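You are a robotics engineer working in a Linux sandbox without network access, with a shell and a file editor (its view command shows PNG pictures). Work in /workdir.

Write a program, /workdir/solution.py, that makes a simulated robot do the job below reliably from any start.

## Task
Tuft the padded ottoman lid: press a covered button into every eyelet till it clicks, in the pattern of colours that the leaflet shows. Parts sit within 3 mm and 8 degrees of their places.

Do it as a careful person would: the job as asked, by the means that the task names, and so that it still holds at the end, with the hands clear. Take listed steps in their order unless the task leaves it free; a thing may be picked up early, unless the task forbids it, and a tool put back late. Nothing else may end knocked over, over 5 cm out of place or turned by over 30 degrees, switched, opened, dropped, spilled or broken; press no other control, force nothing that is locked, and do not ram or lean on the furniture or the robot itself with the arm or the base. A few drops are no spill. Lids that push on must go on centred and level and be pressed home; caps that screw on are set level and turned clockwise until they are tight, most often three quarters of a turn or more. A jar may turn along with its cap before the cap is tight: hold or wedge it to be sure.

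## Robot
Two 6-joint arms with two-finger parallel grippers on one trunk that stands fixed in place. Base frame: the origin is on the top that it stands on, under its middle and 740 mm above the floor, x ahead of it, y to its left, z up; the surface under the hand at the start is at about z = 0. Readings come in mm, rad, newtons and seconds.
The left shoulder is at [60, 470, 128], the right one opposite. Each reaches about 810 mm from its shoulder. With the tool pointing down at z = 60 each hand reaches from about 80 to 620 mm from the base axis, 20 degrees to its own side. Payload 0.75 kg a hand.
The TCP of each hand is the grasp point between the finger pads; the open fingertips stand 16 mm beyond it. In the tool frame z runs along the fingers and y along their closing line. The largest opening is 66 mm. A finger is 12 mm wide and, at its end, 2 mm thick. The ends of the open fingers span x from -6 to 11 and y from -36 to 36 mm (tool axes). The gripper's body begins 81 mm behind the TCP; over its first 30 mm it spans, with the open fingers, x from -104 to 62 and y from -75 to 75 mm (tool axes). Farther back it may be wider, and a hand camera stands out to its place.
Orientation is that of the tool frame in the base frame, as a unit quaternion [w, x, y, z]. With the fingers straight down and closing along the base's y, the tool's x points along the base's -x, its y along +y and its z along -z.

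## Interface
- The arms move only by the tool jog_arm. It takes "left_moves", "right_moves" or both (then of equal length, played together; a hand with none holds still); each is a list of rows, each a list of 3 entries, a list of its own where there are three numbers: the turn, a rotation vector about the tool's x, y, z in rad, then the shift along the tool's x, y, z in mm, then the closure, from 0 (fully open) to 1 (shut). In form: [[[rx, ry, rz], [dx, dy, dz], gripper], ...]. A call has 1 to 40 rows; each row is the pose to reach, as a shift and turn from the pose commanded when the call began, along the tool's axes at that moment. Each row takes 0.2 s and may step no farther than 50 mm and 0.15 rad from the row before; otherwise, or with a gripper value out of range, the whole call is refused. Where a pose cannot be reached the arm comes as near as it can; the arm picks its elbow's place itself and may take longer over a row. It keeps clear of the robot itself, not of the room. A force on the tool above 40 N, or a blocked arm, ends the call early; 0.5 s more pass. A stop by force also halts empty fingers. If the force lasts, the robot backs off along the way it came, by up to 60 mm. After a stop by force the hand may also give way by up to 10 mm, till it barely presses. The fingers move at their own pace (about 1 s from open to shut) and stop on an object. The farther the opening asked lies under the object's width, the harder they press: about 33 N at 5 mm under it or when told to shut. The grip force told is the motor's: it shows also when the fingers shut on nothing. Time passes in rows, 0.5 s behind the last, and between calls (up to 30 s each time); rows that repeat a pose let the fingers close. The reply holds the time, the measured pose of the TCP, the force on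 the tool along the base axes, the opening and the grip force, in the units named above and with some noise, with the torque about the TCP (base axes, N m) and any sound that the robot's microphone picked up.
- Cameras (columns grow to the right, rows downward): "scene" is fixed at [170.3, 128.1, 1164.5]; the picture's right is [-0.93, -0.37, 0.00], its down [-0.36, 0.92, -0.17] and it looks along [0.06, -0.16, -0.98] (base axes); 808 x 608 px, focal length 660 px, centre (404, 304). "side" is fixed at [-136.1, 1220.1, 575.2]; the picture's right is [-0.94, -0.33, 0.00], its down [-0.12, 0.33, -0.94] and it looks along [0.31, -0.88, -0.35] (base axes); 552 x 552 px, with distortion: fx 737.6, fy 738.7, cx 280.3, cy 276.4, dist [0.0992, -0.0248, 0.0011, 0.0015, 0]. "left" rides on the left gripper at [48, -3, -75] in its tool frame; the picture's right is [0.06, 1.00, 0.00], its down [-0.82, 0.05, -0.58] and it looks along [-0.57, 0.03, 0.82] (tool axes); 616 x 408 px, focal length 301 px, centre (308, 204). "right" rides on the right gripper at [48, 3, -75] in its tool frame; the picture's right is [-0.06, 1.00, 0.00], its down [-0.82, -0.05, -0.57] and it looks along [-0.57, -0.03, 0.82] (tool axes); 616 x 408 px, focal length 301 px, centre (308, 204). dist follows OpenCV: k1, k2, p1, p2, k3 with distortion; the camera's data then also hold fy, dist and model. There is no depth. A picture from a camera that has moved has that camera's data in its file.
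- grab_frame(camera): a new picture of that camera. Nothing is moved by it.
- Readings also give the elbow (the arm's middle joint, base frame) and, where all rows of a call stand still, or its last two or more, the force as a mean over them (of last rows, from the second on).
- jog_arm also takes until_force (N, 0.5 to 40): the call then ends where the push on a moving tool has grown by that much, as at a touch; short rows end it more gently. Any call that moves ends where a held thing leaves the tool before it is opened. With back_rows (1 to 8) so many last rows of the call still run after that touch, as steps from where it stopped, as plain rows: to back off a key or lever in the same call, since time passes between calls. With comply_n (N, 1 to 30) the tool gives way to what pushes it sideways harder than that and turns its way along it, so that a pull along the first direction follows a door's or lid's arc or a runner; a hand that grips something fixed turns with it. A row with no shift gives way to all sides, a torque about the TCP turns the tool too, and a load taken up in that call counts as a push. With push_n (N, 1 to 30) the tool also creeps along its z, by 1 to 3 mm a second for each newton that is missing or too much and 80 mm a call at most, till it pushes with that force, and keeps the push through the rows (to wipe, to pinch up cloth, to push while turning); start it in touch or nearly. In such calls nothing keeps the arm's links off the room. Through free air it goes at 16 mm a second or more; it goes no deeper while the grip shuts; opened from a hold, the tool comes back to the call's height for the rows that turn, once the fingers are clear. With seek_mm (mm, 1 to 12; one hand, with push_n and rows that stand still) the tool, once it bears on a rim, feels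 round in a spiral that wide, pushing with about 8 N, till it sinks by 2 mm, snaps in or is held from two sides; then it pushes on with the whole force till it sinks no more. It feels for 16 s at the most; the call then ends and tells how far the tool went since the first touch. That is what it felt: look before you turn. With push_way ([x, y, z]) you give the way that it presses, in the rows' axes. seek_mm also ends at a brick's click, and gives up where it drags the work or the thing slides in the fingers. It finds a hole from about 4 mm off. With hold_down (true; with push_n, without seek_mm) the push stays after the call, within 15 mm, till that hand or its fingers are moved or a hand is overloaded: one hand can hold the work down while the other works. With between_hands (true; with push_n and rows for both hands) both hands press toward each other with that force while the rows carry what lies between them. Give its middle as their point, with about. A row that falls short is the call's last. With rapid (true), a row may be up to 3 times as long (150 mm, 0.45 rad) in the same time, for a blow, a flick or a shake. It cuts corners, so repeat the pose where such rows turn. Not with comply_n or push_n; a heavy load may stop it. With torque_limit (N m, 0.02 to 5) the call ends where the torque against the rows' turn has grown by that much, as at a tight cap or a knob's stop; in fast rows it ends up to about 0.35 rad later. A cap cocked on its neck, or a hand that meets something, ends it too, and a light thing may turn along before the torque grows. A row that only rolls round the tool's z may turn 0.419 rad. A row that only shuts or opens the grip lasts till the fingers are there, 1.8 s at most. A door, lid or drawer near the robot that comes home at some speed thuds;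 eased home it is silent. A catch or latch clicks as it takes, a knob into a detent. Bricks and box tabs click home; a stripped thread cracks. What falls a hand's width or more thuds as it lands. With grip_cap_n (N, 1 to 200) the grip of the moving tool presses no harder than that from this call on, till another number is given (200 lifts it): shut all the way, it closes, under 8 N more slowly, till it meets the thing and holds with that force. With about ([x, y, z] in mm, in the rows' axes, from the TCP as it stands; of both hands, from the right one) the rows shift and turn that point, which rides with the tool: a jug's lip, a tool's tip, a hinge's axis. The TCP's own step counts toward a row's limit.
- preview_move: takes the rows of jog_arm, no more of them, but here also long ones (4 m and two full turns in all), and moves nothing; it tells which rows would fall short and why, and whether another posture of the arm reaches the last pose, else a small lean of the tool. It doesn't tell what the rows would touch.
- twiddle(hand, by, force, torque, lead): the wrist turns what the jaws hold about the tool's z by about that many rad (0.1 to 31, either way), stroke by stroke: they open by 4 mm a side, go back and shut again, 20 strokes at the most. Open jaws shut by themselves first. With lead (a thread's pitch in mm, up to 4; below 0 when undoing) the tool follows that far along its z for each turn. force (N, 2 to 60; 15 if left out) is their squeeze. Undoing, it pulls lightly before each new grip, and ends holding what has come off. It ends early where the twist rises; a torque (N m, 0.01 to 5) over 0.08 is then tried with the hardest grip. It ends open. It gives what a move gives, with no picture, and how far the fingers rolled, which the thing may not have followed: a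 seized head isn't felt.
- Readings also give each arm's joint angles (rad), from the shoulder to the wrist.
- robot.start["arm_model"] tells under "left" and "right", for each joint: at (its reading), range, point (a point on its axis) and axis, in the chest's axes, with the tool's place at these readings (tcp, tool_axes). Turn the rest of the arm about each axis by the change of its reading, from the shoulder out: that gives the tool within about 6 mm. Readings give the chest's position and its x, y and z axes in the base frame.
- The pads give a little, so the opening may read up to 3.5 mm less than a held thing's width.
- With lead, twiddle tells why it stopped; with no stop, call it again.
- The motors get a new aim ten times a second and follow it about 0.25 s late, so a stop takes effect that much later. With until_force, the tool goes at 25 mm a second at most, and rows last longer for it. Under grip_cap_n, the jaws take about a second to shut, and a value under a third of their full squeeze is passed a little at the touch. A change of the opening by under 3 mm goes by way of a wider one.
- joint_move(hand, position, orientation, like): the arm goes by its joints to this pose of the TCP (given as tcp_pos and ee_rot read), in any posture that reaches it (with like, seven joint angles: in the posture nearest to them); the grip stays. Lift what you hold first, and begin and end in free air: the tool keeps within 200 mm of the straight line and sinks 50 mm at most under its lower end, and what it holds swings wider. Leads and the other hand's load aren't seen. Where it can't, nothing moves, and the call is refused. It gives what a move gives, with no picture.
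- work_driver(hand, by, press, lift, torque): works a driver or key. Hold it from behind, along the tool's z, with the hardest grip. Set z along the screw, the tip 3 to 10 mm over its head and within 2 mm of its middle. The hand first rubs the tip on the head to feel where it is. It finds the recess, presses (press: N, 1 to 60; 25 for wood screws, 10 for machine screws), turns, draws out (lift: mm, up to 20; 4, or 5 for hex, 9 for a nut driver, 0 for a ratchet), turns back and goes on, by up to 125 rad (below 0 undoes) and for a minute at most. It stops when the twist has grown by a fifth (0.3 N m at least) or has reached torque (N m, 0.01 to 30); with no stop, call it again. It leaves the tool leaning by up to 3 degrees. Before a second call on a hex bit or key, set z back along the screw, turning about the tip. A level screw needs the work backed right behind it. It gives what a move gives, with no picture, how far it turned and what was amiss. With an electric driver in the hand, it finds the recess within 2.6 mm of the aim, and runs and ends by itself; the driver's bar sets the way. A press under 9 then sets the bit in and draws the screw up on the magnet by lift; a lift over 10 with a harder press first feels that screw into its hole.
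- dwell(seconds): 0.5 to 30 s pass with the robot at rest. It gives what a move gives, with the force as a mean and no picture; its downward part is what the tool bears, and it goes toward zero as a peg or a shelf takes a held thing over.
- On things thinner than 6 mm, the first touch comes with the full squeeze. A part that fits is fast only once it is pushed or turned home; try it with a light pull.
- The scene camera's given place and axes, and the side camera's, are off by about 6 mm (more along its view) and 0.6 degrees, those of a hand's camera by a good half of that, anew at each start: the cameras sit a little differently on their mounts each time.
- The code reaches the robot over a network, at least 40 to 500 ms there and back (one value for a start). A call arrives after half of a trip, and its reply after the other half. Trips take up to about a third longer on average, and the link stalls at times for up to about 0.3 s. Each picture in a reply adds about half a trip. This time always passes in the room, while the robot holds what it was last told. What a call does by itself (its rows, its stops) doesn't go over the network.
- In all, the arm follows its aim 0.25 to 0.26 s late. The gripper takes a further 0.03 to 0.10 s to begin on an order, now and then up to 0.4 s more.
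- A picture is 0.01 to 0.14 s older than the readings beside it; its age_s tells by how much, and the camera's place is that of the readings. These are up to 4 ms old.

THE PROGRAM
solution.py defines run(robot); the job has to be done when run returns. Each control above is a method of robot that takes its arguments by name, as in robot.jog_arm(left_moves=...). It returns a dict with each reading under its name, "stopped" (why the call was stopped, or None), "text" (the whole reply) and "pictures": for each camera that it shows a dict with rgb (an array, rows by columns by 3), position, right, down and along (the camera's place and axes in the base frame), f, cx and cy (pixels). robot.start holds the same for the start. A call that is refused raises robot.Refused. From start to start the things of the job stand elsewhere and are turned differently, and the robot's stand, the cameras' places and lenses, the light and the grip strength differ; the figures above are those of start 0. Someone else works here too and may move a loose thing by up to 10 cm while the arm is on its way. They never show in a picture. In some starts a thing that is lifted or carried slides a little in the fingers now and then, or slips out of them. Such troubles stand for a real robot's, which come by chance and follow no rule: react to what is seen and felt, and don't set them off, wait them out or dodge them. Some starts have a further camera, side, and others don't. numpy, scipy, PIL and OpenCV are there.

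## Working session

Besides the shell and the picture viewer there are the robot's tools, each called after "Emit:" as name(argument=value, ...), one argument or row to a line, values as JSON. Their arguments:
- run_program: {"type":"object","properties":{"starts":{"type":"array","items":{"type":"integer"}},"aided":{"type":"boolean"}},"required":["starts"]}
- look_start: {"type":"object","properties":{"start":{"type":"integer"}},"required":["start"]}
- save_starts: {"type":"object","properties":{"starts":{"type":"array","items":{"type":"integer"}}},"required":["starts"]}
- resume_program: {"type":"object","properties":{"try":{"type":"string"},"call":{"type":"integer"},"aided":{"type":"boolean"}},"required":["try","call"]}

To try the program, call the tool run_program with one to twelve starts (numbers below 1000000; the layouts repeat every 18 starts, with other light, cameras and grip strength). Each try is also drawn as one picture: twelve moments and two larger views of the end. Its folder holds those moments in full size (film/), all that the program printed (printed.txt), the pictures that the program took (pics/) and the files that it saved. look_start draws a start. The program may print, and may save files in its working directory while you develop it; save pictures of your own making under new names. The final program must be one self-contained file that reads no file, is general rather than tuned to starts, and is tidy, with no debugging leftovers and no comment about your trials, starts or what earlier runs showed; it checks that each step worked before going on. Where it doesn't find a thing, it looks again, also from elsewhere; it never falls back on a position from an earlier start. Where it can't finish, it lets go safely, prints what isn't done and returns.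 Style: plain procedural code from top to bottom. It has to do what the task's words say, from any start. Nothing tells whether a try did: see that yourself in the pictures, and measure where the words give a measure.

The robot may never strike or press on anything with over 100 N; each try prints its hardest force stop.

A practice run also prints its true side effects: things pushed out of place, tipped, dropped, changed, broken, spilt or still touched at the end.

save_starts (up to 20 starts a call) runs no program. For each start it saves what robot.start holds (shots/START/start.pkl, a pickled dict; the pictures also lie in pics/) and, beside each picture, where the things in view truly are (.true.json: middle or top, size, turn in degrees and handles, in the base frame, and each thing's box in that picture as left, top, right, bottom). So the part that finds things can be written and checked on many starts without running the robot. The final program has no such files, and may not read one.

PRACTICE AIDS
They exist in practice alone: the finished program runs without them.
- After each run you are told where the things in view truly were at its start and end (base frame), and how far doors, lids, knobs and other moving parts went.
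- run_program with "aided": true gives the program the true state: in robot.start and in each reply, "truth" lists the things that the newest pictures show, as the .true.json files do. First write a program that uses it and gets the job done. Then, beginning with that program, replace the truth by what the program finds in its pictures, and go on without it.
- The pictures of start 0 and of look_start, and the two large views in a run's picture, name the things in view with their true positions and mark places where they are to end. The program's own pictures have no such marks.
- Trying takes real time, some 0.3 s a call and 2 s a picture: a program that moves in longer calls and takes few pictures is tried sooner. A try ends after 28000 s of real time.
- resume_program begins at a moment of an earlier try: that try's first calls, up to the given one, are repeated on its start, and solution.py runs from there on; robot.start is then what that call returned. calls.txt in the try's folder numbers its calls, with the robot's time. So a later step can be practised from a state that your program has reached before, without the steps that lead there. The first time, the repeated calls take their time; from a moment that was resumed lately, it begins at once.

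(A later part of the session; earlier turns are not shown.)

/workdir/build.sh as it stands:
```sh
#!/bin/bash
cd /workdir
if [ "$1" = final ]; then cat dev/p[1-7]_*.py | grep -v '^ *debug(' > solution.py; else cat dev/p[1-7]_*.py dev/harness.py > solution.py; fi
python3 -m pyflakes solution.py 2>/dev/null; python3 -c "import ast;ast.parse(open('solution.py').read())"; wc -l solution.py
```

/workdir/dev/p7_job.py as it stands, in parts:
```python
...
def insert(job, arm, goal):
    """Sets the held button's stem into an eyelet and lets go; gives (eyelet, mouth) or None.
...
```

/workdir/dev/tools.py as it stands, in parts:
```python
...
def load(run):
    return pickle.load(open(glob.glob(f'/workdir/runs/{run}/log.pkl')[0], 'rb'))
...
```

View /workdir/runs/027_start4006/film.png

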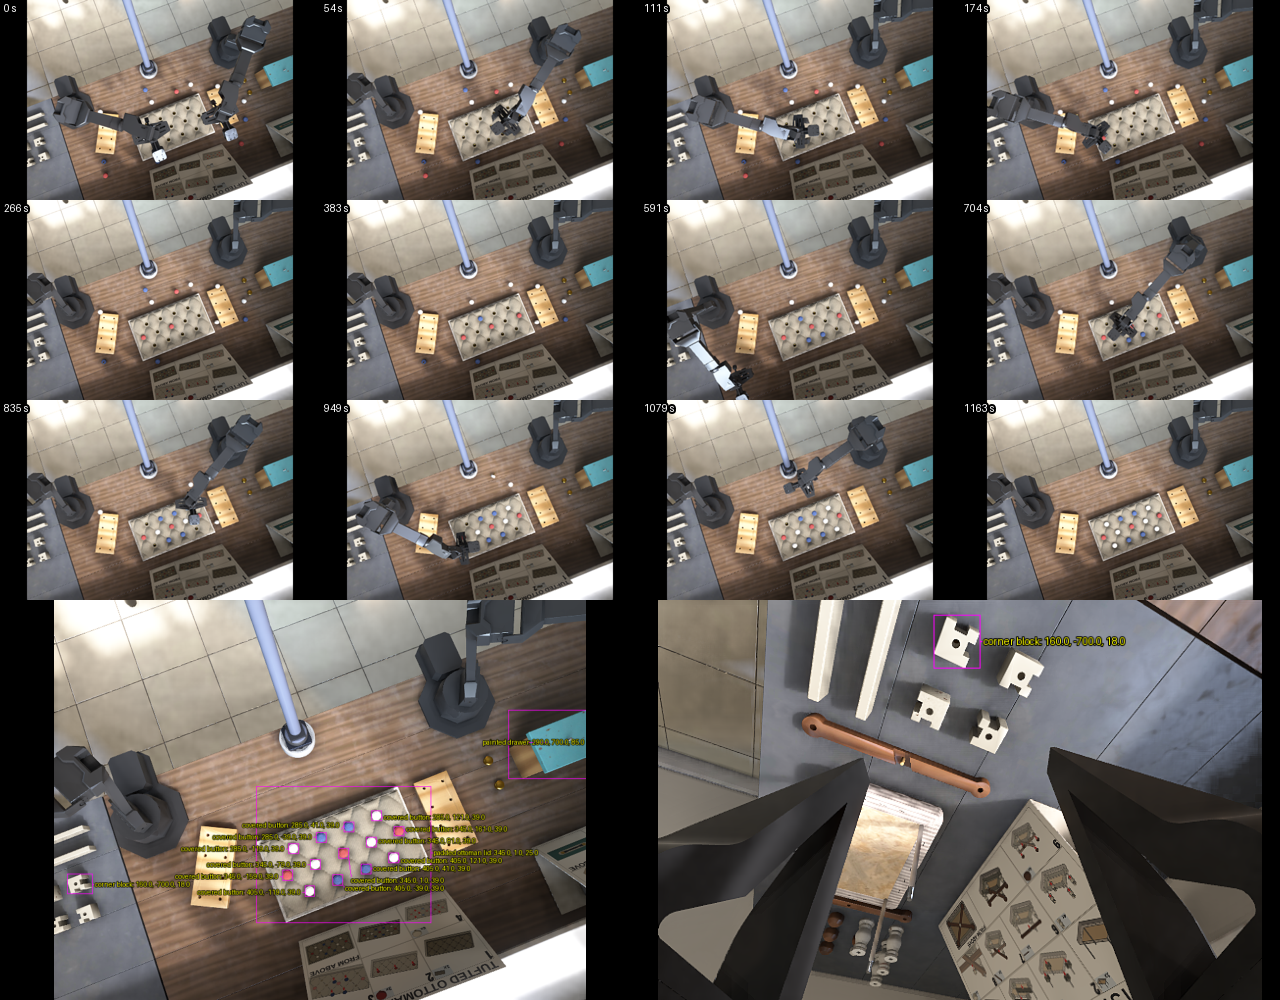

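Emit:
run_program(
  starts=[4012,4013,4014,4015,4016,4017,51234,73519,120452,340077,567891,908112],
)

```text
start 4012: the program ran to its end; ended at 894 s after 425 calls; force stops 0; side effects: none; picture: runs/028_start4012/film.png
truly, at the start (base frame, mm): padded ottoman lid middle [345.0, 0.0, 25.0], turned -90.0 degrees; covered button middle [532.0, 275.0, 15.0], turned 174.0 degrees; covered button middle [461.0, -390.0, 15.0], turned 175.0 degrees; covered button middle [543.0, 432.0, 15.0], turned -36.0 degrees; covered button middle [147.0, 321.0, 15.0], turned -74.0 degrees; covered button middle [130.0, -182.0, 15.0], turned 28.0 degrees; covered button middle [192.0, 249.0, 15.0], turned -138.0 degrees; covered button middle [395.0, 430.0, 13.0], turned -149.0 degrees; covered button middle [246.0, -396.0, 15.0], turned -10.0 degrees; covered button middle [542.0, -293.0, 15.0], turned 21.0 degrees; covered button middle [491.0, 348.0, 15.0], turned 72.0 degrees; covered button middle [79.0, -295.0, 15.0], turned 154.0 degrees; covered button middle [131.0, -121.0, 15.0], turned 23.0 degrees; covered button middle [306.0, 229.0, 13.0], turned 12.0 degrees; button block middle [345.0, 305.0, 11.0], turned -90.0 degrees; leaflet middle [589.0, -21.0, 133.0], turned -87.0 degrees
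truly, at the end (base frame, mm): padded ottoman lid middle [345.0, 0.0, 25.0], turned -90.0 degrees; covered button middle [345.0, 160.0, 39.0], turned 158.0 degrees; covered button middle [405.0, -120.0, 39.0], turned -163.0 degrees; covered button middle [345.0, 0.0, 39.0], turned -111.0 degrees; covered button middle [345.0, 80.0, 39.0], turned -6.0 degrees; covered button middle [345.0, -160.0, 39.0], turned -2.0 degrees; covered button middle [285.0, 120.0, 39.0], turned -159.0 degrees; covered button middle [285.0, -120.0, 39.0], turned 127.0 degrees; covered button middle [285.0, -40.0, 39.0], turned 23.0 degrees; covered button middle [405.0, 40.0, 39.0], turned 54.0 degrees; covered button middle [285.0, 40.0, 39.0], turned 11.0 degrees; covered button middle [405.0, -40.0, 39.0], turned 44.0 degrees; covered button middle [345.0, -80.0, 39.0], turned 42.0 degrees; covered button middle [405.0, 120.0, 39.0], turned -35.0 degrees; painted drawer middle [290.0, 700.0, 85.0], turned -90.0 degrees; corner block middle [160.0, -700.0, 18.0], turned 180.0 degrees
Done: every button has clicked into its eyelet.

start 4013: the program ran to its end; ended at 788 s after 374 calls; force stops 0; side effects: none; picture: runs/028_start4013/film.png
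truly, at the start (base frame, mm): padded ottoman lid middle [371.0, 1.0, 25.0], turned -90.0 degrees; covered button middle [201.0, 331.0, 15.0], turned -144.0 degrees; covered button middle [161.0, -283.0, 15.0], turned 130.0 degrees; covered button middle [197.0, 417.0, 15.0], turned -154.0 degrees; covered button middle [314.0, 398.0, 15.0], turned -87.0 degrees; covered button middle [107.0, -166.0, 15.0], turned 164.0 degrees; covered button middle [559.0, 401.0, 15.0], turned -70.0 degrees; covered button middle [133.0, 170.0, 15.0], turned -81.0 degrees; covered button middle [532.0, -265.0, 10.0], turned -61.0 degrees; covered button middle [202.0, -116.0, 15.0], turned -129.0 degrees; covered button middle [484.0, 442.0, 15.0], turned 118.0 degrees; covered button middle [187.0, -330.0, 15.0], turned 178.0 degrees; covered button middle [588.0, -306.0, 15.0], turned 113.0 degrees; covered button middle [538.0, 283.0, 15.0], turned 162.0 degrees; leaflet middle [616.0, -20.0, 133.0], turned -89.0 degrees; button block middle [345.0, 305.0, 11.0], turned -90.0 degrees
truly, at the end (base frame, mm): padded ottoman lid middle [371.0, 1.0, 25.0], turned -90.0 degrees; covered button middle [371.0, 1.0, 39.0], turned -78.0 degrees; covered button middle [311.0, -118.0, 39.0], turned 137.0 degrees; covered button middle [372.0, 161.0, 39.0], turned -96.0 degrees; covered button middle [311.0, 122.0, 39.0], turned -102.0 degrees; covered button middle [371.0, -159.0, 39.0], turned 145.0 degrees; covered button middle [371.0, -79.0, 39.0], turned -149.0 degrees; covered button middle [371.0, 81.0, 39.0], turned -103.0 degrees; covered button middle [431.0, -39.0, 39.0], turned 160.0 degrees; covered button middle [311.0, -38.0, 39.0], turned -115.0 degrees; covered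 button middle [431.0, 41.0, 39.0], turned 12.0 degrees; covered button middle [311.0, 42.0, 39.0], turned 123.0 degrees; covered button middle [431.0, -119.0, 39.0], turned 140.0 degrees; covered button middle [431.0, 121.0, 39.0], turned 143.0 degrees; painted drawer middle [290.0, 700.0, 85.0], turned -90.0 degrees; corner block middle [160.0, -700.0, 18.0], turned -180.0 degrees
Done: every button has clicked into its eyelet.

start 4014: the program ran to its end; ended at 1140 s after 501 calls; force stops 0; side effects: none; picture: runs/028_start4014/film.png
truly, at the start (base frame, mm): padded ottoman lid middle [345.0, 0.0, 25.0], turned -90.0 degrees; covered button middle [458.0, 324.0, 20.0], turned 129.0 degrees; covered button middle [110.0, -63.0, 15.0], turned 82.0 degrees; covered button middle [173.0, 191.0, 15.0], turned -50.0 degrees; covered button middle [265.0, 231.0, 13.0], turned -12.0 degrees; covered button middle [495.0, -251.0, 16.0], turned -127.0 degrees; covered button middle [537.0, 257.0, 15.0], turned -40.0 degrees; covered button middle [247.0, 390.0, 15.0], turned -150.0 degrees; covered button middle [130.0, -248.0, 15.0], turned 120.0 degrees; covered button middle [185.0, -436.0, 15.0], turned 69.0 degrees; covered button middle [441.0, 435.0, 15.0], turned -166.0 degrees; covered button middle [499.0, -406.0, 15.0], turned -172.0 degrees; covered button middle [183.0, -245.0, 15.0], turned -64.0 degrees; covered button middle [180.0, 330.0, 15.0], turned -116.0 degrees; button block middle [345.0, -305.0, 11.0], turned -90.0 degrees; leaflet middle [599.0, -72.0, 133.0], turned -89.0 degrees
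truly, at the end (base frame, mm): padded ottoman lid middle [345.0, 0.0, 25.0], turned -90.0 degrees; covered button middle [345.0, 0.0, 39.0], turned 108.0 degrees; covered button middle [345.0, 80.0, 39.0], turned 120.0 degrees; covered button middle [345.0, 160.0, 39.0], turned -17.0 degrees; covered button middle [285.0, -120.0, 39.0], turned 26.0 degrees; covered button middle [345.0, -160.0, 39.0], turned -28.0 degrees; covered button middle [405.0, 120.0, 39.0], turned -67.0 degrees; covered button middle [285.0, 120.0, 39.0], turned -162.0 degrees; covered button middle [285.0, -40.0, 39.0], turned 131.0 degrees; covered button middle [405.0, 40.0, 39.0], turned -95.0 degrees; covered button middle [285.0, 40.0, 39.0], turned 138.0 degrees; covered button middle [405.0, -40.0, 39.0], turned -121.0 degrees; covered button middle [405.0, -120.0, 39.0], turned -66.0 degrees; covered button middle [345.0, -80.0, 39.0], turned -43.0 degrees; painted drawer middle [290.0, 700.0, 85.0], turned -90.0 degrees; corner block middle [160.0, -700.0, 18.0], turned -180.0 degrees
Done: every button has clicked into its eyelet.

start 4015: the program ran to its end; ended at 999 s after 437 calls; force stops 0; side effects: none; picture: runs/028_start4015/film.png
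truly, at the start (base frame, mm): padded ottoman lid middle [332.0, -62.0, 25.0], turned -90.0 degrees; covered button middle [134.0, 299.0, 15.0], turned 30.0 degrees; covered button middle [47.0, -149.0, 15.0], turned -9.0 degrees; covered button middle [378.0, 189.0, 15.0], turned -92.0 degrees; covered button middle [210.0, 347.0, 15.0], turned 71.0 degrees; covered button middle [134.0, -299.0, 15.0], turned -104.0 degrees; covered button middle [519.0, 280.0, 15.0], turned 10.0 degrees; covered button middle [358.0, 380.0, 15.0], turned -19.0 degrees; covered button middle [154.0, -383.0, 15.0], turned 76.0 degrees; covered button middle [200.0, -463.0, 15.0], turned -73.0 degrees; covered button middle [280.0, 379.0, 15.0], turned 157.0 degrees; covered button middle [214.0, -344.0, 15.0], turned -103.0 degrees; covered button middle [355.0, -466.0, 15.0], turned -18.0 degrees; covered button middle [165.0, 223.0, 15.0], turned -3.0 degrees; button block middle [345.0, -355.0, 11.0], turned -90.0 degrees; leaflet middle [581.0, 20.0, 133.0], turned -88.0 degrees
truly, at the end (base frame, mm): padded ottoman lid middle [332.0, -62.0, 25.0], turned -90.0 degrees; covered button middle [333.0, 98.0, 39.0], turned 94.0 degrees; covered button middle [391.0, -182.0, 39.0], turned -78.0 degrees; covered button middle [332.0, -62.0, 39.0], turned 144.0 degrees; covered button middle [332.0, 18.0, 39.0], turned 97.0 degrees; covered button middle [331.0, -222.0, 39.0], turned 85.0 degrees; covered button middle [392.0, 58.0, 39.0], turned 8.0 degrees; covered button middle [272.0, 59.0, 39.0], turned -94.0 degrees; covered button middle [392.0, -22.0, 39.0], turned -114.0 degrees; covered button middle [272.0, -101.0, 39.0], turned -90.0 degrees; covered button middle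 [272.0, -21.0, 39.0], turned 97.0 degrees; covered button middle [392.0, -102.0, 39.0], turned -176.0 degrees; covered button middle [271.0, -181.0, 39.0], turned 16.0 degrees; covered button middle [332.0, -142.0, 39.0], turned 41.0 degrees; painted drawer middle [292.0, 649.0, 85.0], turned -89.0 degrees; corner block middle [160.0, -750.0, 18.0], turned 180.0 degrees
Done: every button has clicked into its eyelet.

start 4016: the program ran to its end; ended at 887 s after 433 calls; force stops 0; side effects: none; picture: runs/028_start4016/film.png
truly, at the start (base frame, mm): padded ottoman lid middle [345.0, 0.0, 25.0], turned -90.0 degrees; covered button middle [132.0, 246.0, 15.0], turned -7.0 degrees; covered button middle [170.0, -397.0, 15.0], turned 102.0 degrees; covered button middle [438.0, 425.0, 15.0], turned -25.0 degrees; covered button middle [498.0, 182.0, 10.0], turned -56.0 degrees; covered button middle [503.0, -369.0, 15.0], turned -30.0 degrees; covered button middle [97.0, 312.0, 15.0], turned -165.0 degrees; covered button middle [147.0, 112.0, 15.0], turned -10.0 degrees; covered button middle [489.0, -37.0, 15.0], turned -169.0 degrees; covered button middle [183.0, -168.0, 15.0], turned -26.0 degrees; covered button middle [149.0, 196.0, 15.0], turned 19.0 degrees; covered button middle [396.0, -415.0, 15.0], turned -137.0 degrees; covered button middle [140.0, -243.0, 15.0], turned -39.0 degrees; covered button middle [194.0, 340.0, 15.0], turned 39.0 degrees; leaflet middle [621.0, 5.0, 133.0], turned -89.0 degrees; button block middle [345.0, -305.0, 11.0], turned -90.0 degrees
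truly, at the end (base frame, mm): padded ottoman lid middle [345.0, 0.0, 25.0], turned -90.0 degrees; covered button middle [345.0, 160.0, 39.0], turned 8.0 degrees; covered button middle [405.0, -120.0, 39.0], turned -71.0 degrees; covered button middle [345.0, 0.0, 39.0], turned -96.0 degrees; covered button middle [345.0, -80.0, 39.0], turned 175.0 degrees; covered button middle [345.0, -160.0, 39.0], turned 0.0 degrees; covered button middle [285.0, 120.0, 39.0], turned -76.0 degrees; covered button middle [345.0, 80.0, 39.0], turned -30.0 degrees; covered button middle [285.0, 40.0, 39.0], turned -174.0 degrees; covered button middle [405.0, -40.0, 39.0], turned 0.0 degrees; covered button middle [405.0, 40.0, 39.0], turned 99.0 degrees; covered button middle [285.0, -40.0, 39.0], turned -97.0 degrees; covered button middle [285.0, -120.0, 39.0], turned -65.0 degrees; covered button middle [405.0, 120.0, 39.0], turned -6.0 degrees; painted drawer middle [290.0, 700.0, 85.0], turned -90.0 degrees; corner block middle [160.0, -700.0, 18.0], turned 180.0 degrees
Done: every button has clicked into its eyelet.

start 4017: the program ran to its end; ended at 967 s after 415 calls; force stops 1, the hardest at 40 N; side effects: none; picture: runs/028_start4017/film.png
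truly, at the start (base frame, mm): padded ottoman lid middle [386.0, 23.0, 25.0], turned -90.0 degrees; covered button middle [171.0, 6.0, 15.0], turned 92.0 degrees; covered button middle [225.0, -173.0, 15.0], turned 86.0 degrees; covered button middle [239.0, 13.0, 15.0], turned 0.0 degrees; covered button middle [609.0, 276.0, 15.0], turned -38.0 degrees; covered button middle [110.0, -334.0, 15.0], turned 15.0 degrees; covered button middle [529.0, 319.0, 15.0], turned 16.0 degrees; covered button middle [214.0, 190.0, 15.0], turned -52.0 degrees; covered button middle [261.0, -234.0, 21.0], turned -140.0 degrees; covered button middle [124.0, -279.0, 10.0], turned 66.0 degrees; covered button middle [524.0, 278.0, 10.0], turned -143.0 degrees; covered button middle [308.0, -411.0, 15.0], turned 95.0 degrees; covered button middle [467.0, -330.0, 15.0], turned -96.0 degrees; covered button middle [136.0, 293.0, 15.0], turned 131.0 degrees; button block middle [335.0, 309.0, 11.0], turned -88.0 degrees; button block middle [320.0, -283.0, 11.0], turned -86.0 degrees
truly, at the end (base frame, mm): padded ottoman lid middle [386.0, 23.0, 25.0], turned -90.0 degrees; covered button middle [384.0, -137.0, 39.0], turned 53.0 degrees; covered button middle [445.0, -97.0, 39.0], turned 86.0 degrees; covered button middle [387.0, 183.0, 39.0], turned 17.0 degrees; covered button middle [385.0, -57.0, 39.0], turned -68.0 degrees; covered button middle [386.0, 23.0, 39.0], turned -117.0 degrees; covered button middle [447.0, 143.0, 39.0], turned -20.0 degrees; covered button middle [327.0, 144.0, 39.0], turned -63.0 degrees; covered button middle [445.0, -17.0, 39.0], turned -50.0 degrees; covered button middle [325.0, -16.0, 39.0], turned 93.0 degrees; covered button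 middle [446.0, 63.0, 39.0], turned -30.0 degrees; covered button middle [326.0, 64.0, 39.0], turned 123.0 degrees; covered button middle [325.0, -96.0, 39.0], turned -51.0 degrees; covered button middle [386.0, 103.0, 39.0], turned 101.0 degrees; painted drawer middle [290.0, 700.0, 85.0], turned -90.0 degrees; corner block middle [160.0, -700.0, 18.0], turned 180.0 degrees
Done: every button has clicked into its eyelet.

start 51234: the program ran to its end; ended at 817 s after 397 calls; force stops 0; side effects: none; picture: runs/028_start51234/film.png
truly, at the start (base frame, mm): padded ottoman lid middle [372.0, -4.0, 25.0], turned -87.0 degrees; covered button middle [157.0, 316.0, 15.0], turned -8.0 degrees; covered button middle [136.0, -199.0, 15.0], turned -102.0 degrees; covered button middle [192.0, 206.0, 15.0], turned 18.0 degrees; covered button middle [355.0, 374.0, 13.0], turned -180.0 degrees; covered button middle [183.0, 2.0, 15.0], turned -151.0 degrees; covered button middle [484.0, 259.0, 15.0], turned 94.0 degrees; covered button middle [568.0, 294.0, 15.0], turned -164.0 degrees; covered button middle [483.0, -345.0, 15.0], turned 100.0 degrees; covered button middle [161.0, -309.0, 15.0], turned -12.0 degrees; covered button middle [192.0, 103.0, 15.0], turned -84.0 degrees; covered button middle [496.0, -262.0, 15.0], turned -100.0 degrees; covered button middle [295.0, -475.0, 15.0], turned -127.0 degrees; covered button middle [193.0, 390.0, 15.0], turned 52.0 degrees; button block middle [345.0, -305.0, 11.0], turned -90.0 degrees; button block middle [328.0, 297.0, 11.0], turned -88.0 degrees
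truly, at the end (base frame, mm): padded ottoman lid middle [372.0, -4.0, 25.0], turned -87.0 degrees; covered button middle [372.0, -4.0, 39.0], turned 48.0 degrees; covered button middle [437.0, -121.0, 39.0], turned -119.0 degrees; covered button middle [364.0, 156.0, 39.0], turned 16.0 degrees; covered button middle [376.0, -84.0, 39.0], turned 49.0 degrees; covered button middle [380.0, -163.0, 39.0], turned 167.0 degrees; covered button middle [368.0, 76.0, 39.0], turned 93.0 degrees; covered button middle [426.0, 119.0, 39.0], turned 171.0 degrees; covered button middle [434.0, -41.0, 39.0], turned 135.0 degrees; covered button middle [314.0, -47.0, 39.0], turned -56.0 degrees; covered button middle [310.0, 33.0, 39.0], turned -98.0 degrees; covered button middle [430.0, 39.0, 39.0], turned -71.0 degrees; covered button middle [318.0, -126.0, 39.0], turned -56.0 degrees; covered button middle [306.0, 113.0, 39.0], turned 114.0 degrees; painted drawer middle [290.0, 700.0, 85.0], turned -90.0 degrees; corner block middle [160.0, -700.0, 18.0], turned -180.0 degrees
Done: every button has clicked into its eyelet.

start 73519: the program ran to its end; ended at 1109 s after 467 calls; force stops 0; side effects: none; picture: runs/028_start73519/film.png
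truly, at the start (base frame, mm): padded ottoman lid middle [347.0, -2.0, 25.0], turned -90.0 degrees; covered button middle [447.0, 239.0, 15.0], turned -92.0 degrees; covered button middle [298.0, -252.0, 21.0], turned 11.0 degrees; covered button middle [431.0, 430.0, 15.0], turned -158.0 degrees; covered button middle [598.0, 283.0, 15.0], turned 54.0 degrees; covered button middle [211.0, -413.0, 15.0], turned -85.0 degrees; covered button middle [151.0, 358.0, 15.0], turned 35.0 degrees; covered button middle [126.0, 236.0, 15.0], turned -62.0 degrees; covered button middle [534.0, -289.0, 13.0], turned -98.0 degrees; covered button middle [186.0, -343.0, 15.0], turned -104.0 degrees; covered button middle [474.0, 379.0, 15.0], turned 101.0 degrees; covered button middle [479.0, -389.0, 15.0], turned -20.0 degrees; covered button middle [149.0, -59.0, 15.0], turned 143.0 degrees; covered button middle [208.0, 353.0, 15.0], turned 146.0 degrees; leaflet middle [611.0, 5.0, 133.0], turned -96.0 degrees; button block middle [345.0, -305.0, 11.0], turned -90.0 degrees
truly, at the end (base frame, mm): padded ottoman lid middle [347.0, -2.0, 25.0], turned -90.0 degrees; covered button middle [347.0, -2.0, 39.0], turned -114.0 degrees; covered button middle [407.0, -122.0, 39.0], turned 68.0 degrees; covered button middle [347.0, 158.0, 39.0], turned 143.0 degrees; covered button middle [407.0, 118.0, 39.0], turned 24.0 degrees; covered button middle [347.0, -162.0, 39.0], turned 15.0 degrees; covered button middle [347.0, 78.0, 39.0], turned -73.0 degrees; covered button middle [347.0, -82.0, 39.0], turned -70.0 degrees; covered button middle [407.0, 38.0, 39.0], turned 152.0 degrees; covered button middle [287.0, -42.0, 39.0], turned -161.0 degrees; covered button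 middle [287.0, 38.0, 39.0], turned 29.0 degrees; covered button middle [407.0, -42.0, 39.0], turned 147.0 degrees; covered button middle [287.0, -122.0, 39.0], turned 146.0 degrees; covered button middle [287.0, 118.0, 39.0], turned -168.0 degrees; painted drawer middle [290.0, 700.0, 85.0], turned -90.0 degrees; corner block middle [160.0, -700.0, 18.0], turned -180.0 degrees
Done: every button has clicked into its eyelet.

start 120452: the program ran to its end; ended at 980 s after 403 calls; force stops 0; side effects: none; picture: runs/028_start120452/film.png
truly, at the start (base frame, mm): padded ottoman lid middle [362.0, -63.0, 25.0], turned 88.0 degrees; covered button middle [143.0, 41.0, 15.0], turned -84.0 degrees; covered button middle [497.0, -387.0, 15.0], turned -13.0 degrees; covered button middle [417.0, 397.0, 15.0], turned -103.0 degrees; covered button middle [52.0, 108.0, 15.0], turned 3.0 degrees; covered button middle [187.0, -345.0, 15.0], turned 158.0 degrees; covered button middle [455.0, 333.0, 15.0], turned 117.0 degrees; covered button middle [114.0, 287.0, 15.0], turned -164.0 degrees; covered button middle [125.0, -316.0, 15.0], turned -124.0 degrees; covered button middle [148.0, -102.0, 15.0], turned -39.0 degrees; covered button middle [225.0, 355.0, 15.0], turned 99.0 degrees; covered button middle [170.0, -250.0, 15.0], turned -125.0 degrees; covered button middle [158.0, -47.0, 15.0], turned 32.0 degrees; covered button middle [176.0, 245.0, 15.0], turned 92.0 degrees; button block middle [345.0, 255.0, 11.0], turned -90.0 degrees; button block middle [345.0, -355.0, 11.0], turned -90.0 degrees
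truly, at the end (base frame, mm): padded ottoman lid middle [362.0, -63.0, 25.0], turned 88.0 degrees; covered button middle [362.0, -63.0, 39.0], turned -114.0 degrees; covered button middle [298.0, -181.0, 39.0], turned 26.0 degrees; covered button middle [368.0, 97.0, 39.0], turned -164.0 degrees; covered button middle [418.0, -185.0, 39.0], turned -88.0 degrees; covered button middle [357.0, -223.0, 39.0], turned -93.0 degrees; covered button middle [306.0, 59.0, 39.0], turned 97.0 degrees; covered button middle [426.0, 55.0, 39.0], turned 178.0 degrees; covered button middle [423.0, -25.0, 39.0], turned -59.0 degrees; covered button middle [301.0, -101.0, 39.0], turned -18.0 degrees; covered button middle [304.0, -21.0, 39.0], turned 36.0 degrees; covered button middle [421.0, -105.0, 39.0], turned -156.0 degrees; covered button middle [359.0, -143.0, 39.0], turned -10.0 degrees; covered button middle [365.0, 17.0, 39.0], turned 81.0 degrees; painted drawer middle [295.0, 648.0, 85.0], turned -87.0 degrees; corner block middle [160.0, -750.0, 18.0], turned 180.0 degrees
Done: every button has clicked into its eyelet.

start 340077: the program ran to its end; ended at 940 s after 374 calls; force stops 0; side effects: none; picture: runs/028_start340077/film.png
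truly, at the start (base frame, mm): padded ottoman lid middle [386.0, 23.0, 25.0], turned -90.0 degrees; covered button middle [171.0, 6.0, 15.0], turned 92.0 degrees; covered button middle [226.0, -173.0, 15.0], turned 86.0 degrees; covered button middle [239.0, 13.0, 15.0], turned 0.0 degrees; covered button middle [609.0, 276.0, 15.0], turned -38.0 degrees; covered button middle [110.0, -334.0, 15.0], turned 15.0 degrees; covered button middle [529.0, 319.0, 15.0], turned 16.0 degrees; covered button middle [214.0, 190.0, 15.0], turned -52.0 degrees; covered button middle [261.0, -234.0, 21.0], turned -140.0 degrees; covered button middle [124.0, -279.0, 10.0], turned 66.0 degrees; covered button middle [524.0, 279.0, 10.0], turned -143.0 degrees; covered button middle [308.0, -411.0, 15.0], turned 95.0 degrees; covered button middle [467.0, -329.0, 15.0], turned -96.0 degrees; covered button middle [136.0, 293.0, 15.0], turned 131.0 degrees; button block middle [335.0, 309.0, 11.0], turned -88.0 degrees; button block middle [320.0, -283.0, 11.0], turned -86.0 degrees
truly, at the end (base frame, mm): padded ottoman lid middle [386.0, 23.0, 25.0], turned -90.0 degrees; covered button middle [386.0, 23.0, 39.0], turned 69.0 degrees; covered button middle [325.0, -96.0, 39.0], turned 87.0 degrees; covered button middle [387.0, 183.0, 39.0], turned 28.0 degrees; covered button middle [386.0, 103.0, 39.0], turned -62.0 degrees; covered button middle [384.0, -137.0, 39.0], turned -103.0 degrees; covered button middle [447.0, 143.0, 39.0], turned -16.0 degrees; covered button middle [327.0, 144.0, 39.0], turned -51.0 degrees; covered button middle [325.0, -16.0, 39.0], turned -61.0 degrees; covered button middle [445.0, -17.0, 39.0], turned 98.0 degrees; covered button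 middle [446.0, 63.0, 39.0], turned -33.0 degrees; covered button middle [326.0, 64.0, 39.0], turned 171.0 degrees; covered button middle [445.0, -97.0, 39.0], turned -53.0 degrees; covered button middle [385.0, -57.0, 39.0], turned 73.0 degrees; painted drawer middle [290.0, 700.0, 85.0], turned -90.0 degrees; corner block middle [160.0, -700.0, 18.0], turned -180.0 degrees
Done: every button has clicked into its eyelet.

start 567891: the program ran to its end; ended at 777 s after 374 calls; force stops 0; side effects: none; picture: runs/028_start567891/film.png
truly, at the start (base frame, mm): padded ottoman lid middle [278.0, -27.0, 25.0], turned 91.0 degrees; covered button middle [328.0, 222.0, 15.0], turned -112.0 degrees; covered button middle [96.0, -272.0, 15.0], turned 130.0 degrees; covered button middle [481.0, 392.0, 15.0], turned 37.0 degrees; covered button middle [495.0, 325.0, 15.0], turned -43.0 degrees; covered button middle [451.0, -52.0, 15.0], turned -114.0 degrees; covered button middle [187.0, 268.0, 15.0], turned 55.0 degrees; covered button middle [158.0, 377.0, 15.0], turned -24.0 degrees; covered button middle [243.0, -433.0, 15.0], turned -31.0 degrees; covered button middle [467.0, -171.0, 15.0], turned -38.0 degrees; covered button middle [443.0, 182.0, 15.0], turned -138.0 degrees; covered button middle [409.0, -390.0, 15.0], turned 100.0 degrees; covered button middle [317.0, -333.0, 21.0], turned -147.0 degrees; covered button middle [610.0, 164.0, 15.0], turned 117.0 degrees; button block middle [345.0, 305.0, 11.0], turned -90.0 degrees; button block middle [345.0, -305.0, 11.0], turned -90.0 degrees
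truly, at the end (base frame, mm): padded ottoman lid middle [278.0, -27.0, 25.0], turned 91.0 degrees; covered button middle [276.0, 133.0, 39.0], turned -126.0 degrees; covered button middle [279.0, -107.0, 39.0], turned 127.0 degrees; covered button middle [278.0, -27.0, 39.0], turned -4.0 degrees; covered button middle [337.0, 94.0, 39.0], turned -73.0 degrees; covered button middle [280.0, -187.0, 39.0], turned -130.0 degrees; covered button middle [277.0, 53.0, 39.0], turned 63.0 degrees; covered button middle [217.0, 92.0, 39.0], turned -44.0 degrees; covered button middle [218.0, 12.0, 39.0], turned -31.0 degrees; covered button middle [339.0, -66.0, 39.0], turned -21.0 degrees; covered button middle [338.0, 14.0, 39.0], turned -160.0 degrees; covered button middle [219.0, -68.0, 39.0], turned 133.0 degrees; covered button middle [340.0, -146.0, 39.0], turned -123.0 degrees; covered button middle [220.0, -148.0, 39.0], turned 77.0 degrees; painted drawer middle [290.0, 700.0, 85.0], turned -90.0 degrees; corner block middle [160.0, -700.0, 18.0], turned -180.0 degrees
Done: every button has clicked into its eyelet.

start 908112: the program ran to its end; ended at 883 s after 423 calls; force stops 0; side effects: none; picture: runs/028_start908112/film.png
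truly, at the start (base frame, mm): padded ottoman lid middle [327.0, -4.0, 25.0], turned -91.0 degrees; covered button middle [414.0, 425.0, 15.0], turned 140.0 degrees; covered button middle [145.0, -265.0, 15.0], turned 46.0 degrees; covered button middle [614.0, 298.0, 15.0], turned 132.0 degrees; covered button middle [360.0, 225.0, 13.0], turned 13.0 degrees; covered button middle [116.0, -146.0, 15.0], turned 34.0 degrees; covered button middle [350.0, 401.0, 15.0], turned 35.0 degrees; covered button middle [170.0, 333.0, 15.0], turned 14.0 degrees; covered button middle [213.0, -344.0, 13.0], turned 89.0 degrees; covered button middle [450.0, -412.0, 15.0], turned 117.0 degrees; covered button middle [221.0, 433.0, 15.0], turned 12.0 degrees; covered button middle [438.0, -251.0, 21.0], turned -47.0 degrees; covered button middle [126.0, -89.0, 15.0], turned -139.0 degrees; covered button middle [516.0, 223.0, 15.0], turned 1.0 degrees; button block middle [350.0, 298.0, 11.0], turned -90.0 degrees; button block middle [345.0, -305.0, 11.0], turned -90.0 degrees
truly, at the end (base frame, mm): padded ottoman lid middle [327.0, -4.0, 25.0], turned -91.0 degrees; covered button middle [329.0, 156.0, 39.0], turned 74.0 degrees; covered button middle [266.0, -123.0, 39.0], turned 28.0 degrees; covered button middle [327.0, -4.0, 39.0], turned 90.0 degrees; covered button middle [326.0, -84.0, 39.0], turned -45.0 degrees; covered button middle [326.0, -164.0, 39.0], turned -10.0 degrees; covered button middle [268.0, 117.0, 39.0], turned -26.0 degrees; covered button middle [388.0, 116.0, 39.0], turned 81.0 degrees; covered button middle [388.0, 36.0, 39.0], turned -16.0 degrees; covered button middle [267.0, -43.0, 39.0], turned 161.0 degrees; covered button middle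 [268.0, 37.0, 39.0], turned -126.0 degrees; covered button middle [387.0, -44.0, 39.0], turned -54.0 degrees; covered button middle [386.0, -124.0, 39.0], turned 177.0 degrees; covered button middle [328.0, 76.0, 39.0], turned -28.0 degrees; painted drawer middle [290.0, 700.0, 85.0], turned -90.0 degrees; corner block middle [160.0, -700.0, 18.0], turned -180.0 degrees
Done: every button has clicked into its eyelet.
```

```bash
cd /workdir && d=runs/028_start4017; cat $d/printed.txt; ls $d/pics | wc -l; ls $d/pics | head -6; python3 - <<'E'
import re
L=[l.split() for l in open('/workdir/runs/028_start4017/calls.txt')]
import glob,os
pics={int(os.path.basename(f)[:3]):os.path.basename(f)[4:-4] for f in glob.glob('/workdir/runs/028_start4017/pics/*.png')}
print(sorted(pics.items())[:8])
t0=0;out=''
for l in L:
    t=float(l[1]); c={'jog_arm':'j','joint_move':'M','grab_frame':'P'}[l[3]]
    out+=(' %s%.1f'%(c,t-t0) if c=='j' else ' %s[%s]'%(c,l[0])); t0=t
    if c=='M' : out+='\n'
print(out)
E
cat resume.py | head -20
```

```text
Done: every button has clicked into its eyelet.
224
000_left.json
000_left.png
000_right.json
000_right.png
000_scene.json
000_scene.png
[(0, 'side'), (7, 'scene'), (10, 'left'), (12, 'left'), (15, 'left'), (17, 'left'), (20, 'left'), (22, 'left')]
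 j5.2 M[2]
 j4.2 M[4]
 P[5] j8.5 P[7] j3.7 P[9] j3.6 P[11] j4.3 P[13] j4.8 P[15] j3.8 P[17] j5.6 P[19] j8.0 j1.6 M[22]
 j6.0 j1.1 P[25] j5.0 P[27] j4.7 P[29] j5.1 P[31] j5.9 P[33] j5.2 P[35] j7.4 P[37] j11.1 j1.9 M[40]
 P[41] j8.6 P[43] j2.8 P[45] j6.6 M[47]
 P[48] j8.4 j2.0 P[51] j4.1 P[53] j2.3 j2.1 j1.4 j1.8 P[58] j4.3 P[60] j2.6 j2.4 j1.3 j1.6 P[65] j1.9 j1.9 j2.9 j1.8 j5.4 j1.0 M[72]
 P[73] j9.4 j1.8 P[76] j4.6 P[78] j2.4 j2.0 j1.4 j1.9 P[83] j4.1 P[85] j2.5 j2.2 j1.6 j1.6 P[90] j1.8 j2.0 j3.0 j1.8 j6.3 M[96]
 P[97] j6.5 j1.6 P[100] j5.6 j2.4 P[103] j6.0 j4.2 j3.5 M[107]
 P[108] j6.8 j2.3 P[111] j3.7 P[113] j2.4 j2.0 j1.2 j1.8 j9.7 j2.8 j3.5 j1.8 j1.8 j5.4 M[124]
 P[125] j6.9 j1.8 P[128] j6.6 P[130] j2.3 j2.2 j1.5 j1.9 P[135] j7.6 P[137] j4.2 j2.1 j1.8 j4.6 M[142]
 P[143] j6.5 P[145] j2.9 P[147] j2.1 j2.1 j1.4 j1.8 P[152] j5.8 P[154] j2.8 j2.5 j1.2 j1.6 P[159] j1.9 j2.2 j2.6 j1.8 j6.4 j1.4 M[166]
 P[167] j6.6 j2.4 P[170] j4.5 P[172] j2.4 j2.2 j1.4 j1.9 P[177] j5.9 P[179] j2.5 j2.4 j2.1 j1.6 P[184] j2.1 j1.8 j2.6 j1.8 j6.3 j1.0 M[191]
 P[192] j8.0 P[194] j5.6 j2.4 P[197] j2.2 j2.0 j1.4 j1.8 P[202] j6.6 P[204] j2.8 j2.4 j1.3 j1.6 P[209] j1.7 j1.8 j2.4 j1.9 j6.9 M[215]
 P[216] j6.8 P[218] j4.4 P[220] j2.5 j2.2 j1.5 j1.8 P[225] j5.0 P[227] j2.8 j2.5 j1.2 j1.6 P[232] j1.8 j2.2 j2.6 j1.8 j5.7 j2.4 M[239]
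 P[240] j8.6 P[242] j6.0 j4.6 j2.6 P[246] j2.2 j2.2 j1.4 j1.8 P[251] j6.1 j1.9 P[254] j2.7 j2.2 j2.4 j2.0 j1.2 j1.7 P[261] j1.9 j1.9 j2.6 j1.8 j6.4 j1.9 M[268]
 P[269] j7.0 j2.8 P[272] j4.3 P[274] j2.3 j2.3 j1.4 j1.8 P[279] j2.9 P[281] j2.4 j2.6 j1.3 j1.6 P[286] j1.8 j1.8 j2.8 j1.9 j6.0 M[292]
 P[293] j6.9 P[295] j4.4 P[297] j2.3 j2.3 j1.4 j2.0 P[302] j4.3 P[304] j2.6 j2.2 j2.1 j1.6 P[309] j1.9 j1.8 j3.0 j1.9 j5.7 M[315]
 P[316] j7.3 j2.1 P[319] j5.0 P[321] j2.1 j2.1 j1.4 j1.9 P[326] j4.0 P[328] j2.6 j2.2 j2.4 j1.7 j1.6 P[334] j1.9 j2.0 j2.4 j1.8 j6.4 M[340]
 P[341] j8.2 P[343] j3.7 P[345] j2.1 j2.2 j1.5 j1.8 P[350] j4.1 P[352] j2.5 j2.2 j1.4 j1.7 P[357] j1.8 j1.8 j3.0 j1.9 j6.4 M[363]
 P[364] j8.1 j2.6 P[367] j5.9 P[369] j2.4 j2.1 j1.4 j1.9 P[374] j4.2 P[376] j2.6 j2.4 j1.2 j1.6 P[381] j1.9 j1.8 j3.0 j1.8 j6.1 M[387]
 P[388] j9.7 P[390] j5.9 j3.2 P[393] j2.3 j2.5 j2.0 j1.5 j1.8 P[399] j4.8 P[401] j2.9 j2.4 j1.4 j1.6 P[406] j1.9 j2.0 j2.5 j2.4 j1.8 j6.3 j1.4 M[414]
 P[415]
# builds solution.py for resume_program: resume.py RUN CALL TURNS  (CALL = a call at which both arms are parked)
import sys,base64,subprocess; sys.path.insert(0,'/workdir/dev')
from tools import *
subprocess.run(['./build.sh'])
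L=load(sys.argv[1]); s=[s for s in notes(L,'survey') if s.n<=int(sys.argv[2])][-1]; print('resume at call',s.n)
open('solution.py','a').write('''
import base64
def do_job(job):
    old = pickle.loads(base64.b64decode(%r)); robot = job.robot
    vars(job).update(vars(old)); job.robot = robot; job.hard_places = []; job.tried_grasps = []; job.empty_places = []
    for arm in job.arms: arm.parked = False
    for _ in range(%d):
        colour = next((c for c in ("red", "blue", "white") if free_eyelets(job, c)), None)
        if colour is None: break
        look_round(job); button = next_button(job, colour) or search(job, colour); work_on(job, button)
    look_round(job)
'''%(base64.b64encode(pickle.dumps(s.job)).decode(),int(sys.argv[3])))
```

```bash
cd /workdir && cmp solution.py bak/solution_final2.py && cat > solution.py <<'E'
def run(robot):
    print([line for line in robot.start["text"].split("\n") if not line.startswith(("chest", "left_ee", "right_ee"))])
E
ls runs/028_start4017/pics/*.png | xargs -n1 basename | tr '\n' ' ' | cut -c1-900
```

```text
000_left.png 000_right.png 000_scene.png 000_side.png 007_scene.png 010_left.png 012_left.png 015_left.png 017_left.png 020_left.png 022_left.png 025_left.png 033_right.png 036_right.png 038_right.png 041_right.png 045_right.png 048_right.png 051_right.png 056_scene.png 059_right.png 061_right.png 065_scene.png 069_right.png 071_right.png 077_right.png 080_right.png 085_right.png 095_scene.png 099_left.png 101_left.png 107_left.png 109_left.png 115_left.png 123_scene.png 126_right.png 130_right.png 136_scene.png 139_right.png 141_right.png 155_scene.png 158_right.png 160_right.png 166_right.png 168_right.png 175_scene.png 177_right.png 179_right.png 184_right.png 187_right.png 192_right.png 201_scene.png 204_right.png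 206_right.png 212_right.png 214_right.png 219_right.png 228_scene.png 230_right.png 233_right.png 238_right.png 241_right.png 246_right.png 253_scene.png 255_right.png 257_
```

Emit:
resume_program(
  try="028_start4017",
  call=124,
)

```text
start 4017: the program ran to its end; ended at 315 s after 0 calls; force stops 0; side effects: none; picture: runs/029_start4017/film.png
truly, at the start (base frame, mm): padded ottoman lid middle [386.0, 23.0, 25.0], turned -90.0 degrees; covered button middle [171.0, 6.0, 15.0], turned 92.0 degrees; covered button middle [225.0, -173.0, 15.0], turned 86.0 degrees; covered button middle [239.0, 13.0, 15.0], turned 0.0 degrees; covered button middle [609.0, 276.0, 15.0], turned -38.0 degrees; covered button middle [110.0, -334.0, 15.0], turned 15.0 degrees; covered button middle [529.0, 319.0, 15.0], turned 16.0 degrees; covered button middle [214.0, 190.0, 15.0], turned -52.0 degrees; covered button middle [261.0, -234.0, 21.0], turned -140.0 degrees; covered button middle [124.0, -279.0, 10.0], turned 66.0 degrees; covered button middle [524.0, 278.0, 10.0], turned -143.0 degrees; covered button middle [308.0, -411.0, 15.0], turned 95.0 degrees; covered button middle [467.0, -330.0, 15.0], turned -96.0 degrees; covered button middle [136.0, 293.0, 15.0], turned 131.0 degrees; button block middle [335.0, 309.0, 11.0], turned -88.0 degrees; button block middle [320.0, -283.0, 11.0], turned -86.0 degrees
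truly, at the end (base frame, mm): padded ottoman lid middle [386.0, 23.0, 25.0], turned -90.0 degrees; covered button middle [384.0, -137.0, 39.0], turned 53.0 degrees; covered button middle [225.0, -173.0, 15.0], turned 86.0 degrees; covered button middle [387.0, 183.0, 39.0], turned 17.0 degrees; covered button middle [609.0, 276.0, 15.0], turned -38.0 degrees; covered button middle [510.0, -422.0, 13.0], turned -100.0 degrees; covered button middle [529.0, 319.0, 15.0], turned 16.0 degrees; covered button middle [214.0, 190.0, 15.0], turned -52.0 degrees; covered button middle [261.0, -234.0, 21.0], turned -140.0 degrees; covered button middle [124.0, -279.0, 10.0], turned 66.0 degrees; covered button middle [524.0, 278.0, 10.0], turned -143.0 degrees; covered button middle [308.0, -411.0, 15.0], turned 95.0 degrees; covered button middle [467.0, -330.0, 15.0], turned -96.0 degrees; covered button middle [136.0, 293.0, 15.0], turned 131.0 degrees; painted drawer middle [290.0, 700.0, 85.0], turned -90.0 degrees; corner block middle [160.0, -700.0, 18.0], turned 180.0 degrees
['time_s: 314.8', 'left_tcp_pos: [170.3, 695.4, 329.6]', 'left_wrist_force: [0.3, -0.7, -0.5]', 'left_moment: [0.0, -0.03, 0.03]', 'left_finger_gap: 0.3', 'left_gripper_force: 23.0', 'left_joint angles: [-1.117, -0.293, 0.0, 1.536, 0.002, 1.916, 0.002]', 'left_elbow: [46.3, 441.9, 431.2]', 'right_tcp_pos: [169.9, -693.9, 332.8]', 'right_wrist_force: [0.5, 0.5, 3.2]', 'right_moment: [0.14, 0.12, -0.04]', 'right_finger_gap: 39.3', 'right_gripper_force: 0.1', 'right_joint angles: [-1.114, -0.304, 0.0, 1.532, -0.002, 1.915, 0.002]', 'right_elbow: [46.2, -442.7, 433.6]']
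```

```bash
cd /workdir && cat > solution.py <<'E'
def run(robot):
    print([line for line in robot.start["text"].split("\n") if not line.startswith(("chest", "left", "right")) or "force" in line or "tcp" in line], robot.start["stopped"])
E
python3 - <<'E'
import cv2,glob,numpy as np
fs=sorted(glob.glob('/workdir/runs/028_start4017/pics/*.png'))[4:]
calls=[int(l.split()[0]) for l in open('/workdir/runs/028_start4017/calls.txt') if 'grab' in l]
m=dict(zip(calls,fs)); print(len(fs),len(calls))
ims=[]
for c in (100,103,111,113,242,246):
    im=cv2.imread(m[c]); cv2.putText(im,str(c),(5,25),0,0.9,(0,255,0),2); ims.append(cv2.resize(im,(462,306)))
cv2.imwrite('/workdir/tmp/m0.png',np.vstack([np.hstack(ims[:3]),np.hstack(ims[3:])]))
E
```

```text
108 108
```

View /workdir/tmp/m0.png

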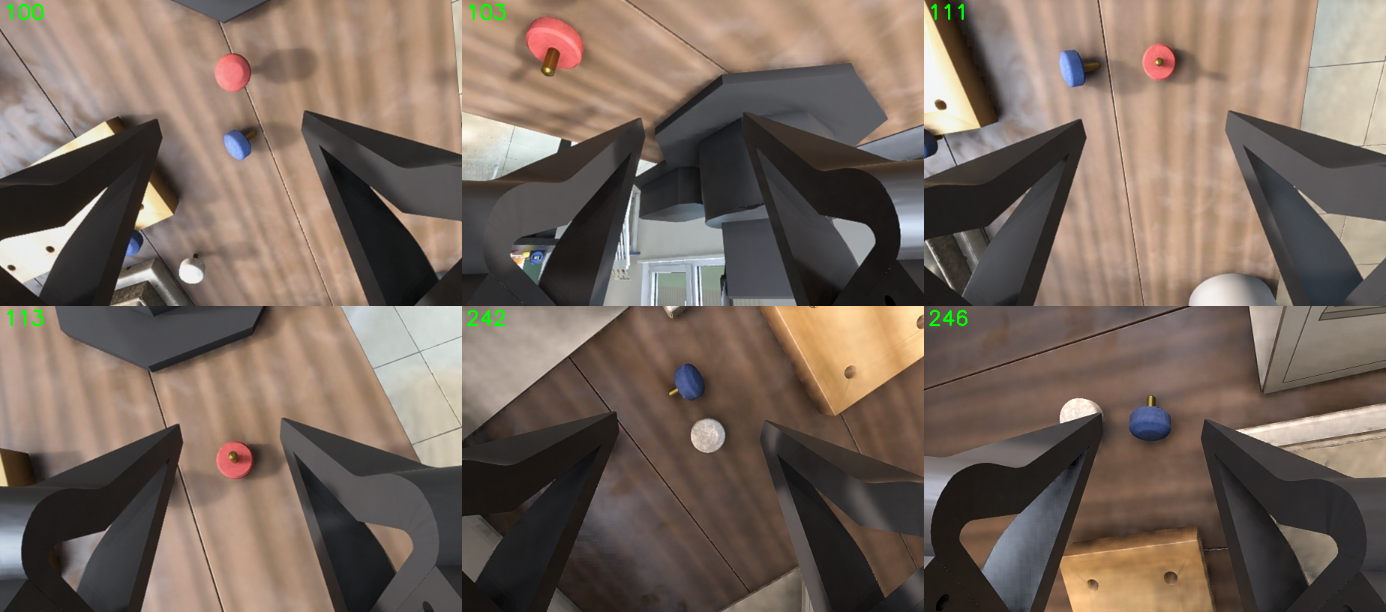

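Emit:
resume_program(
  try="028_start4017",
  call=104,
)

```text
start 4017: the program ran to its end; ended at 259 s after 0 calls; force stops 0; side effects: none; picture: runs/030_start4017/film.png
truly, at the start (base frame, mm): padded ottoman lid middle [386.0, 23.0, 25.0], turned -90.0 degrees; covered button middle [171.0, 6.0, 15.0], turned 92.0 degrees; covered button middle [225.0, -173.0, 15.0], turned 86.0 degrees; covered button middle [239.0, 13.0, 15.0], turned 0.0 degrees; covered button middle [609.0, 276.0, 15.0], turned -38.0 degrees; covered button middle [110.0, -334.0, 15.0], turned 15.0 degrees; covered button middle [529.0, 319.0, 15.0], turned 16.0 degrees; covered button middle [214.0, 190.0, 15.0], turned -52.0 degrees; covered button middle [261.0, -234.0, 21.0], turned -140.0 degrees; covered button middle [124.0, -279.0, 10.0], turned 66.0 degrees; covered button middle [524.0, 278.0, 10.0], turned -143.0 degrees; covered button middle [308.0, -411.0, 15.0], turned 95.0 degrees; covered button middle [467.0, -330.0, 15.0], turned -96.0 degrees; covered button middle [136.0, 293.0, 15.0], turned 131.0 degrees; button block middle [335.0, 309.0, 11.0], turned -88.0 degrees; button block middle [320.0, -283.0, 11.0], turned -86.0 degrees
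truly, at the end (base frame, mm): padded ottoman lid middle [386.0, 23.0, 25.0], turned -90.0 degrees; covered button middle [384.0, -137.0, 39.0], turned 53.0 degrees; covered button middle [225.0, -173.0, 15.0], turned 86.0 degrees; covered button middle [387.0, 183.0, 39.0], turned 17.0 degrees; covered button middle [609.0, 276.0, 15.0], turned -38.0 degrees; covered button middle [64.0, -278.0, 12.0], turned 64.0 degrees; covered button middle [529.0, 319.0, 15.0], turned 16.0 degrees; covered button middle [214.0, 190.0, 15.0], turned -52.0 degrees; covered button middle [261.0, -234.0, 21.0], turned -140.0 degrees; covered button middle [124.0, -279.0, 10.0], turned 66.0 degrees; covered button middle [524.0, 278.0, 10.0], turned -143.0 degrees; covered button middle [308.0, -411.0, 15.0], turned 95.0 degrees; covered button middle [467.0, -330.0, 15.0], turned -96.0 degrees; covered button middle [136.0, 293.0, 15.0], turned 131.0 degrees; button block middle [320.0, -283.0, 11.0], turned -86.0 degrees; painted drawer middle [290.0, 700.0, 85.0], turned -90.0 degrees
['time_s: 259.1', 'left_tcp_pos: [170.5, 695.3, 330.2]', 'left_wrist_force: [0.4, -0.9, -0.3]', 'left_gripper_force: 23.0', 'right_tcp_pos: [238.8, -423.1, 198.7]', 'right_wrist_force: [0.6, 0.9, -3.1]', 'right_gripper_force: 0.1'] None
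```

```bash
cd /workdir && export OMP_NUM_THREADS=1 && python3 - <<'E'
import sys; sys.path.insert(0,'dev')
from tools import *
n=0
for r in sorted(glob.glob('runs/0*/log.pkl'))[::-1][:70]:
    L=pickle.load(open(r,'rb'))
    hits=[(nm,d['n'],[l[:90] for l in d['text'].split('\n') if 'so far' in l or 'stopped' in l.lower()]) for nm,d in L if nm!='note' and 'stops so far' in d.get('text','')]
    if hits:
        print(r,len(hits),hits[:2]); n+=1
        if n>4: break
E
```

```text
runs/011_start1/log.pkl 491 [('jog_arm', 180, ['stops so far: 1, the hardest at 40 N', 'stopped in row 18 (right hand): the force on the tool passed its limit at 40 N (the readin']), ('jog_arm', 181, ['stops so far: 1, the hardest at 40 N'])]
```

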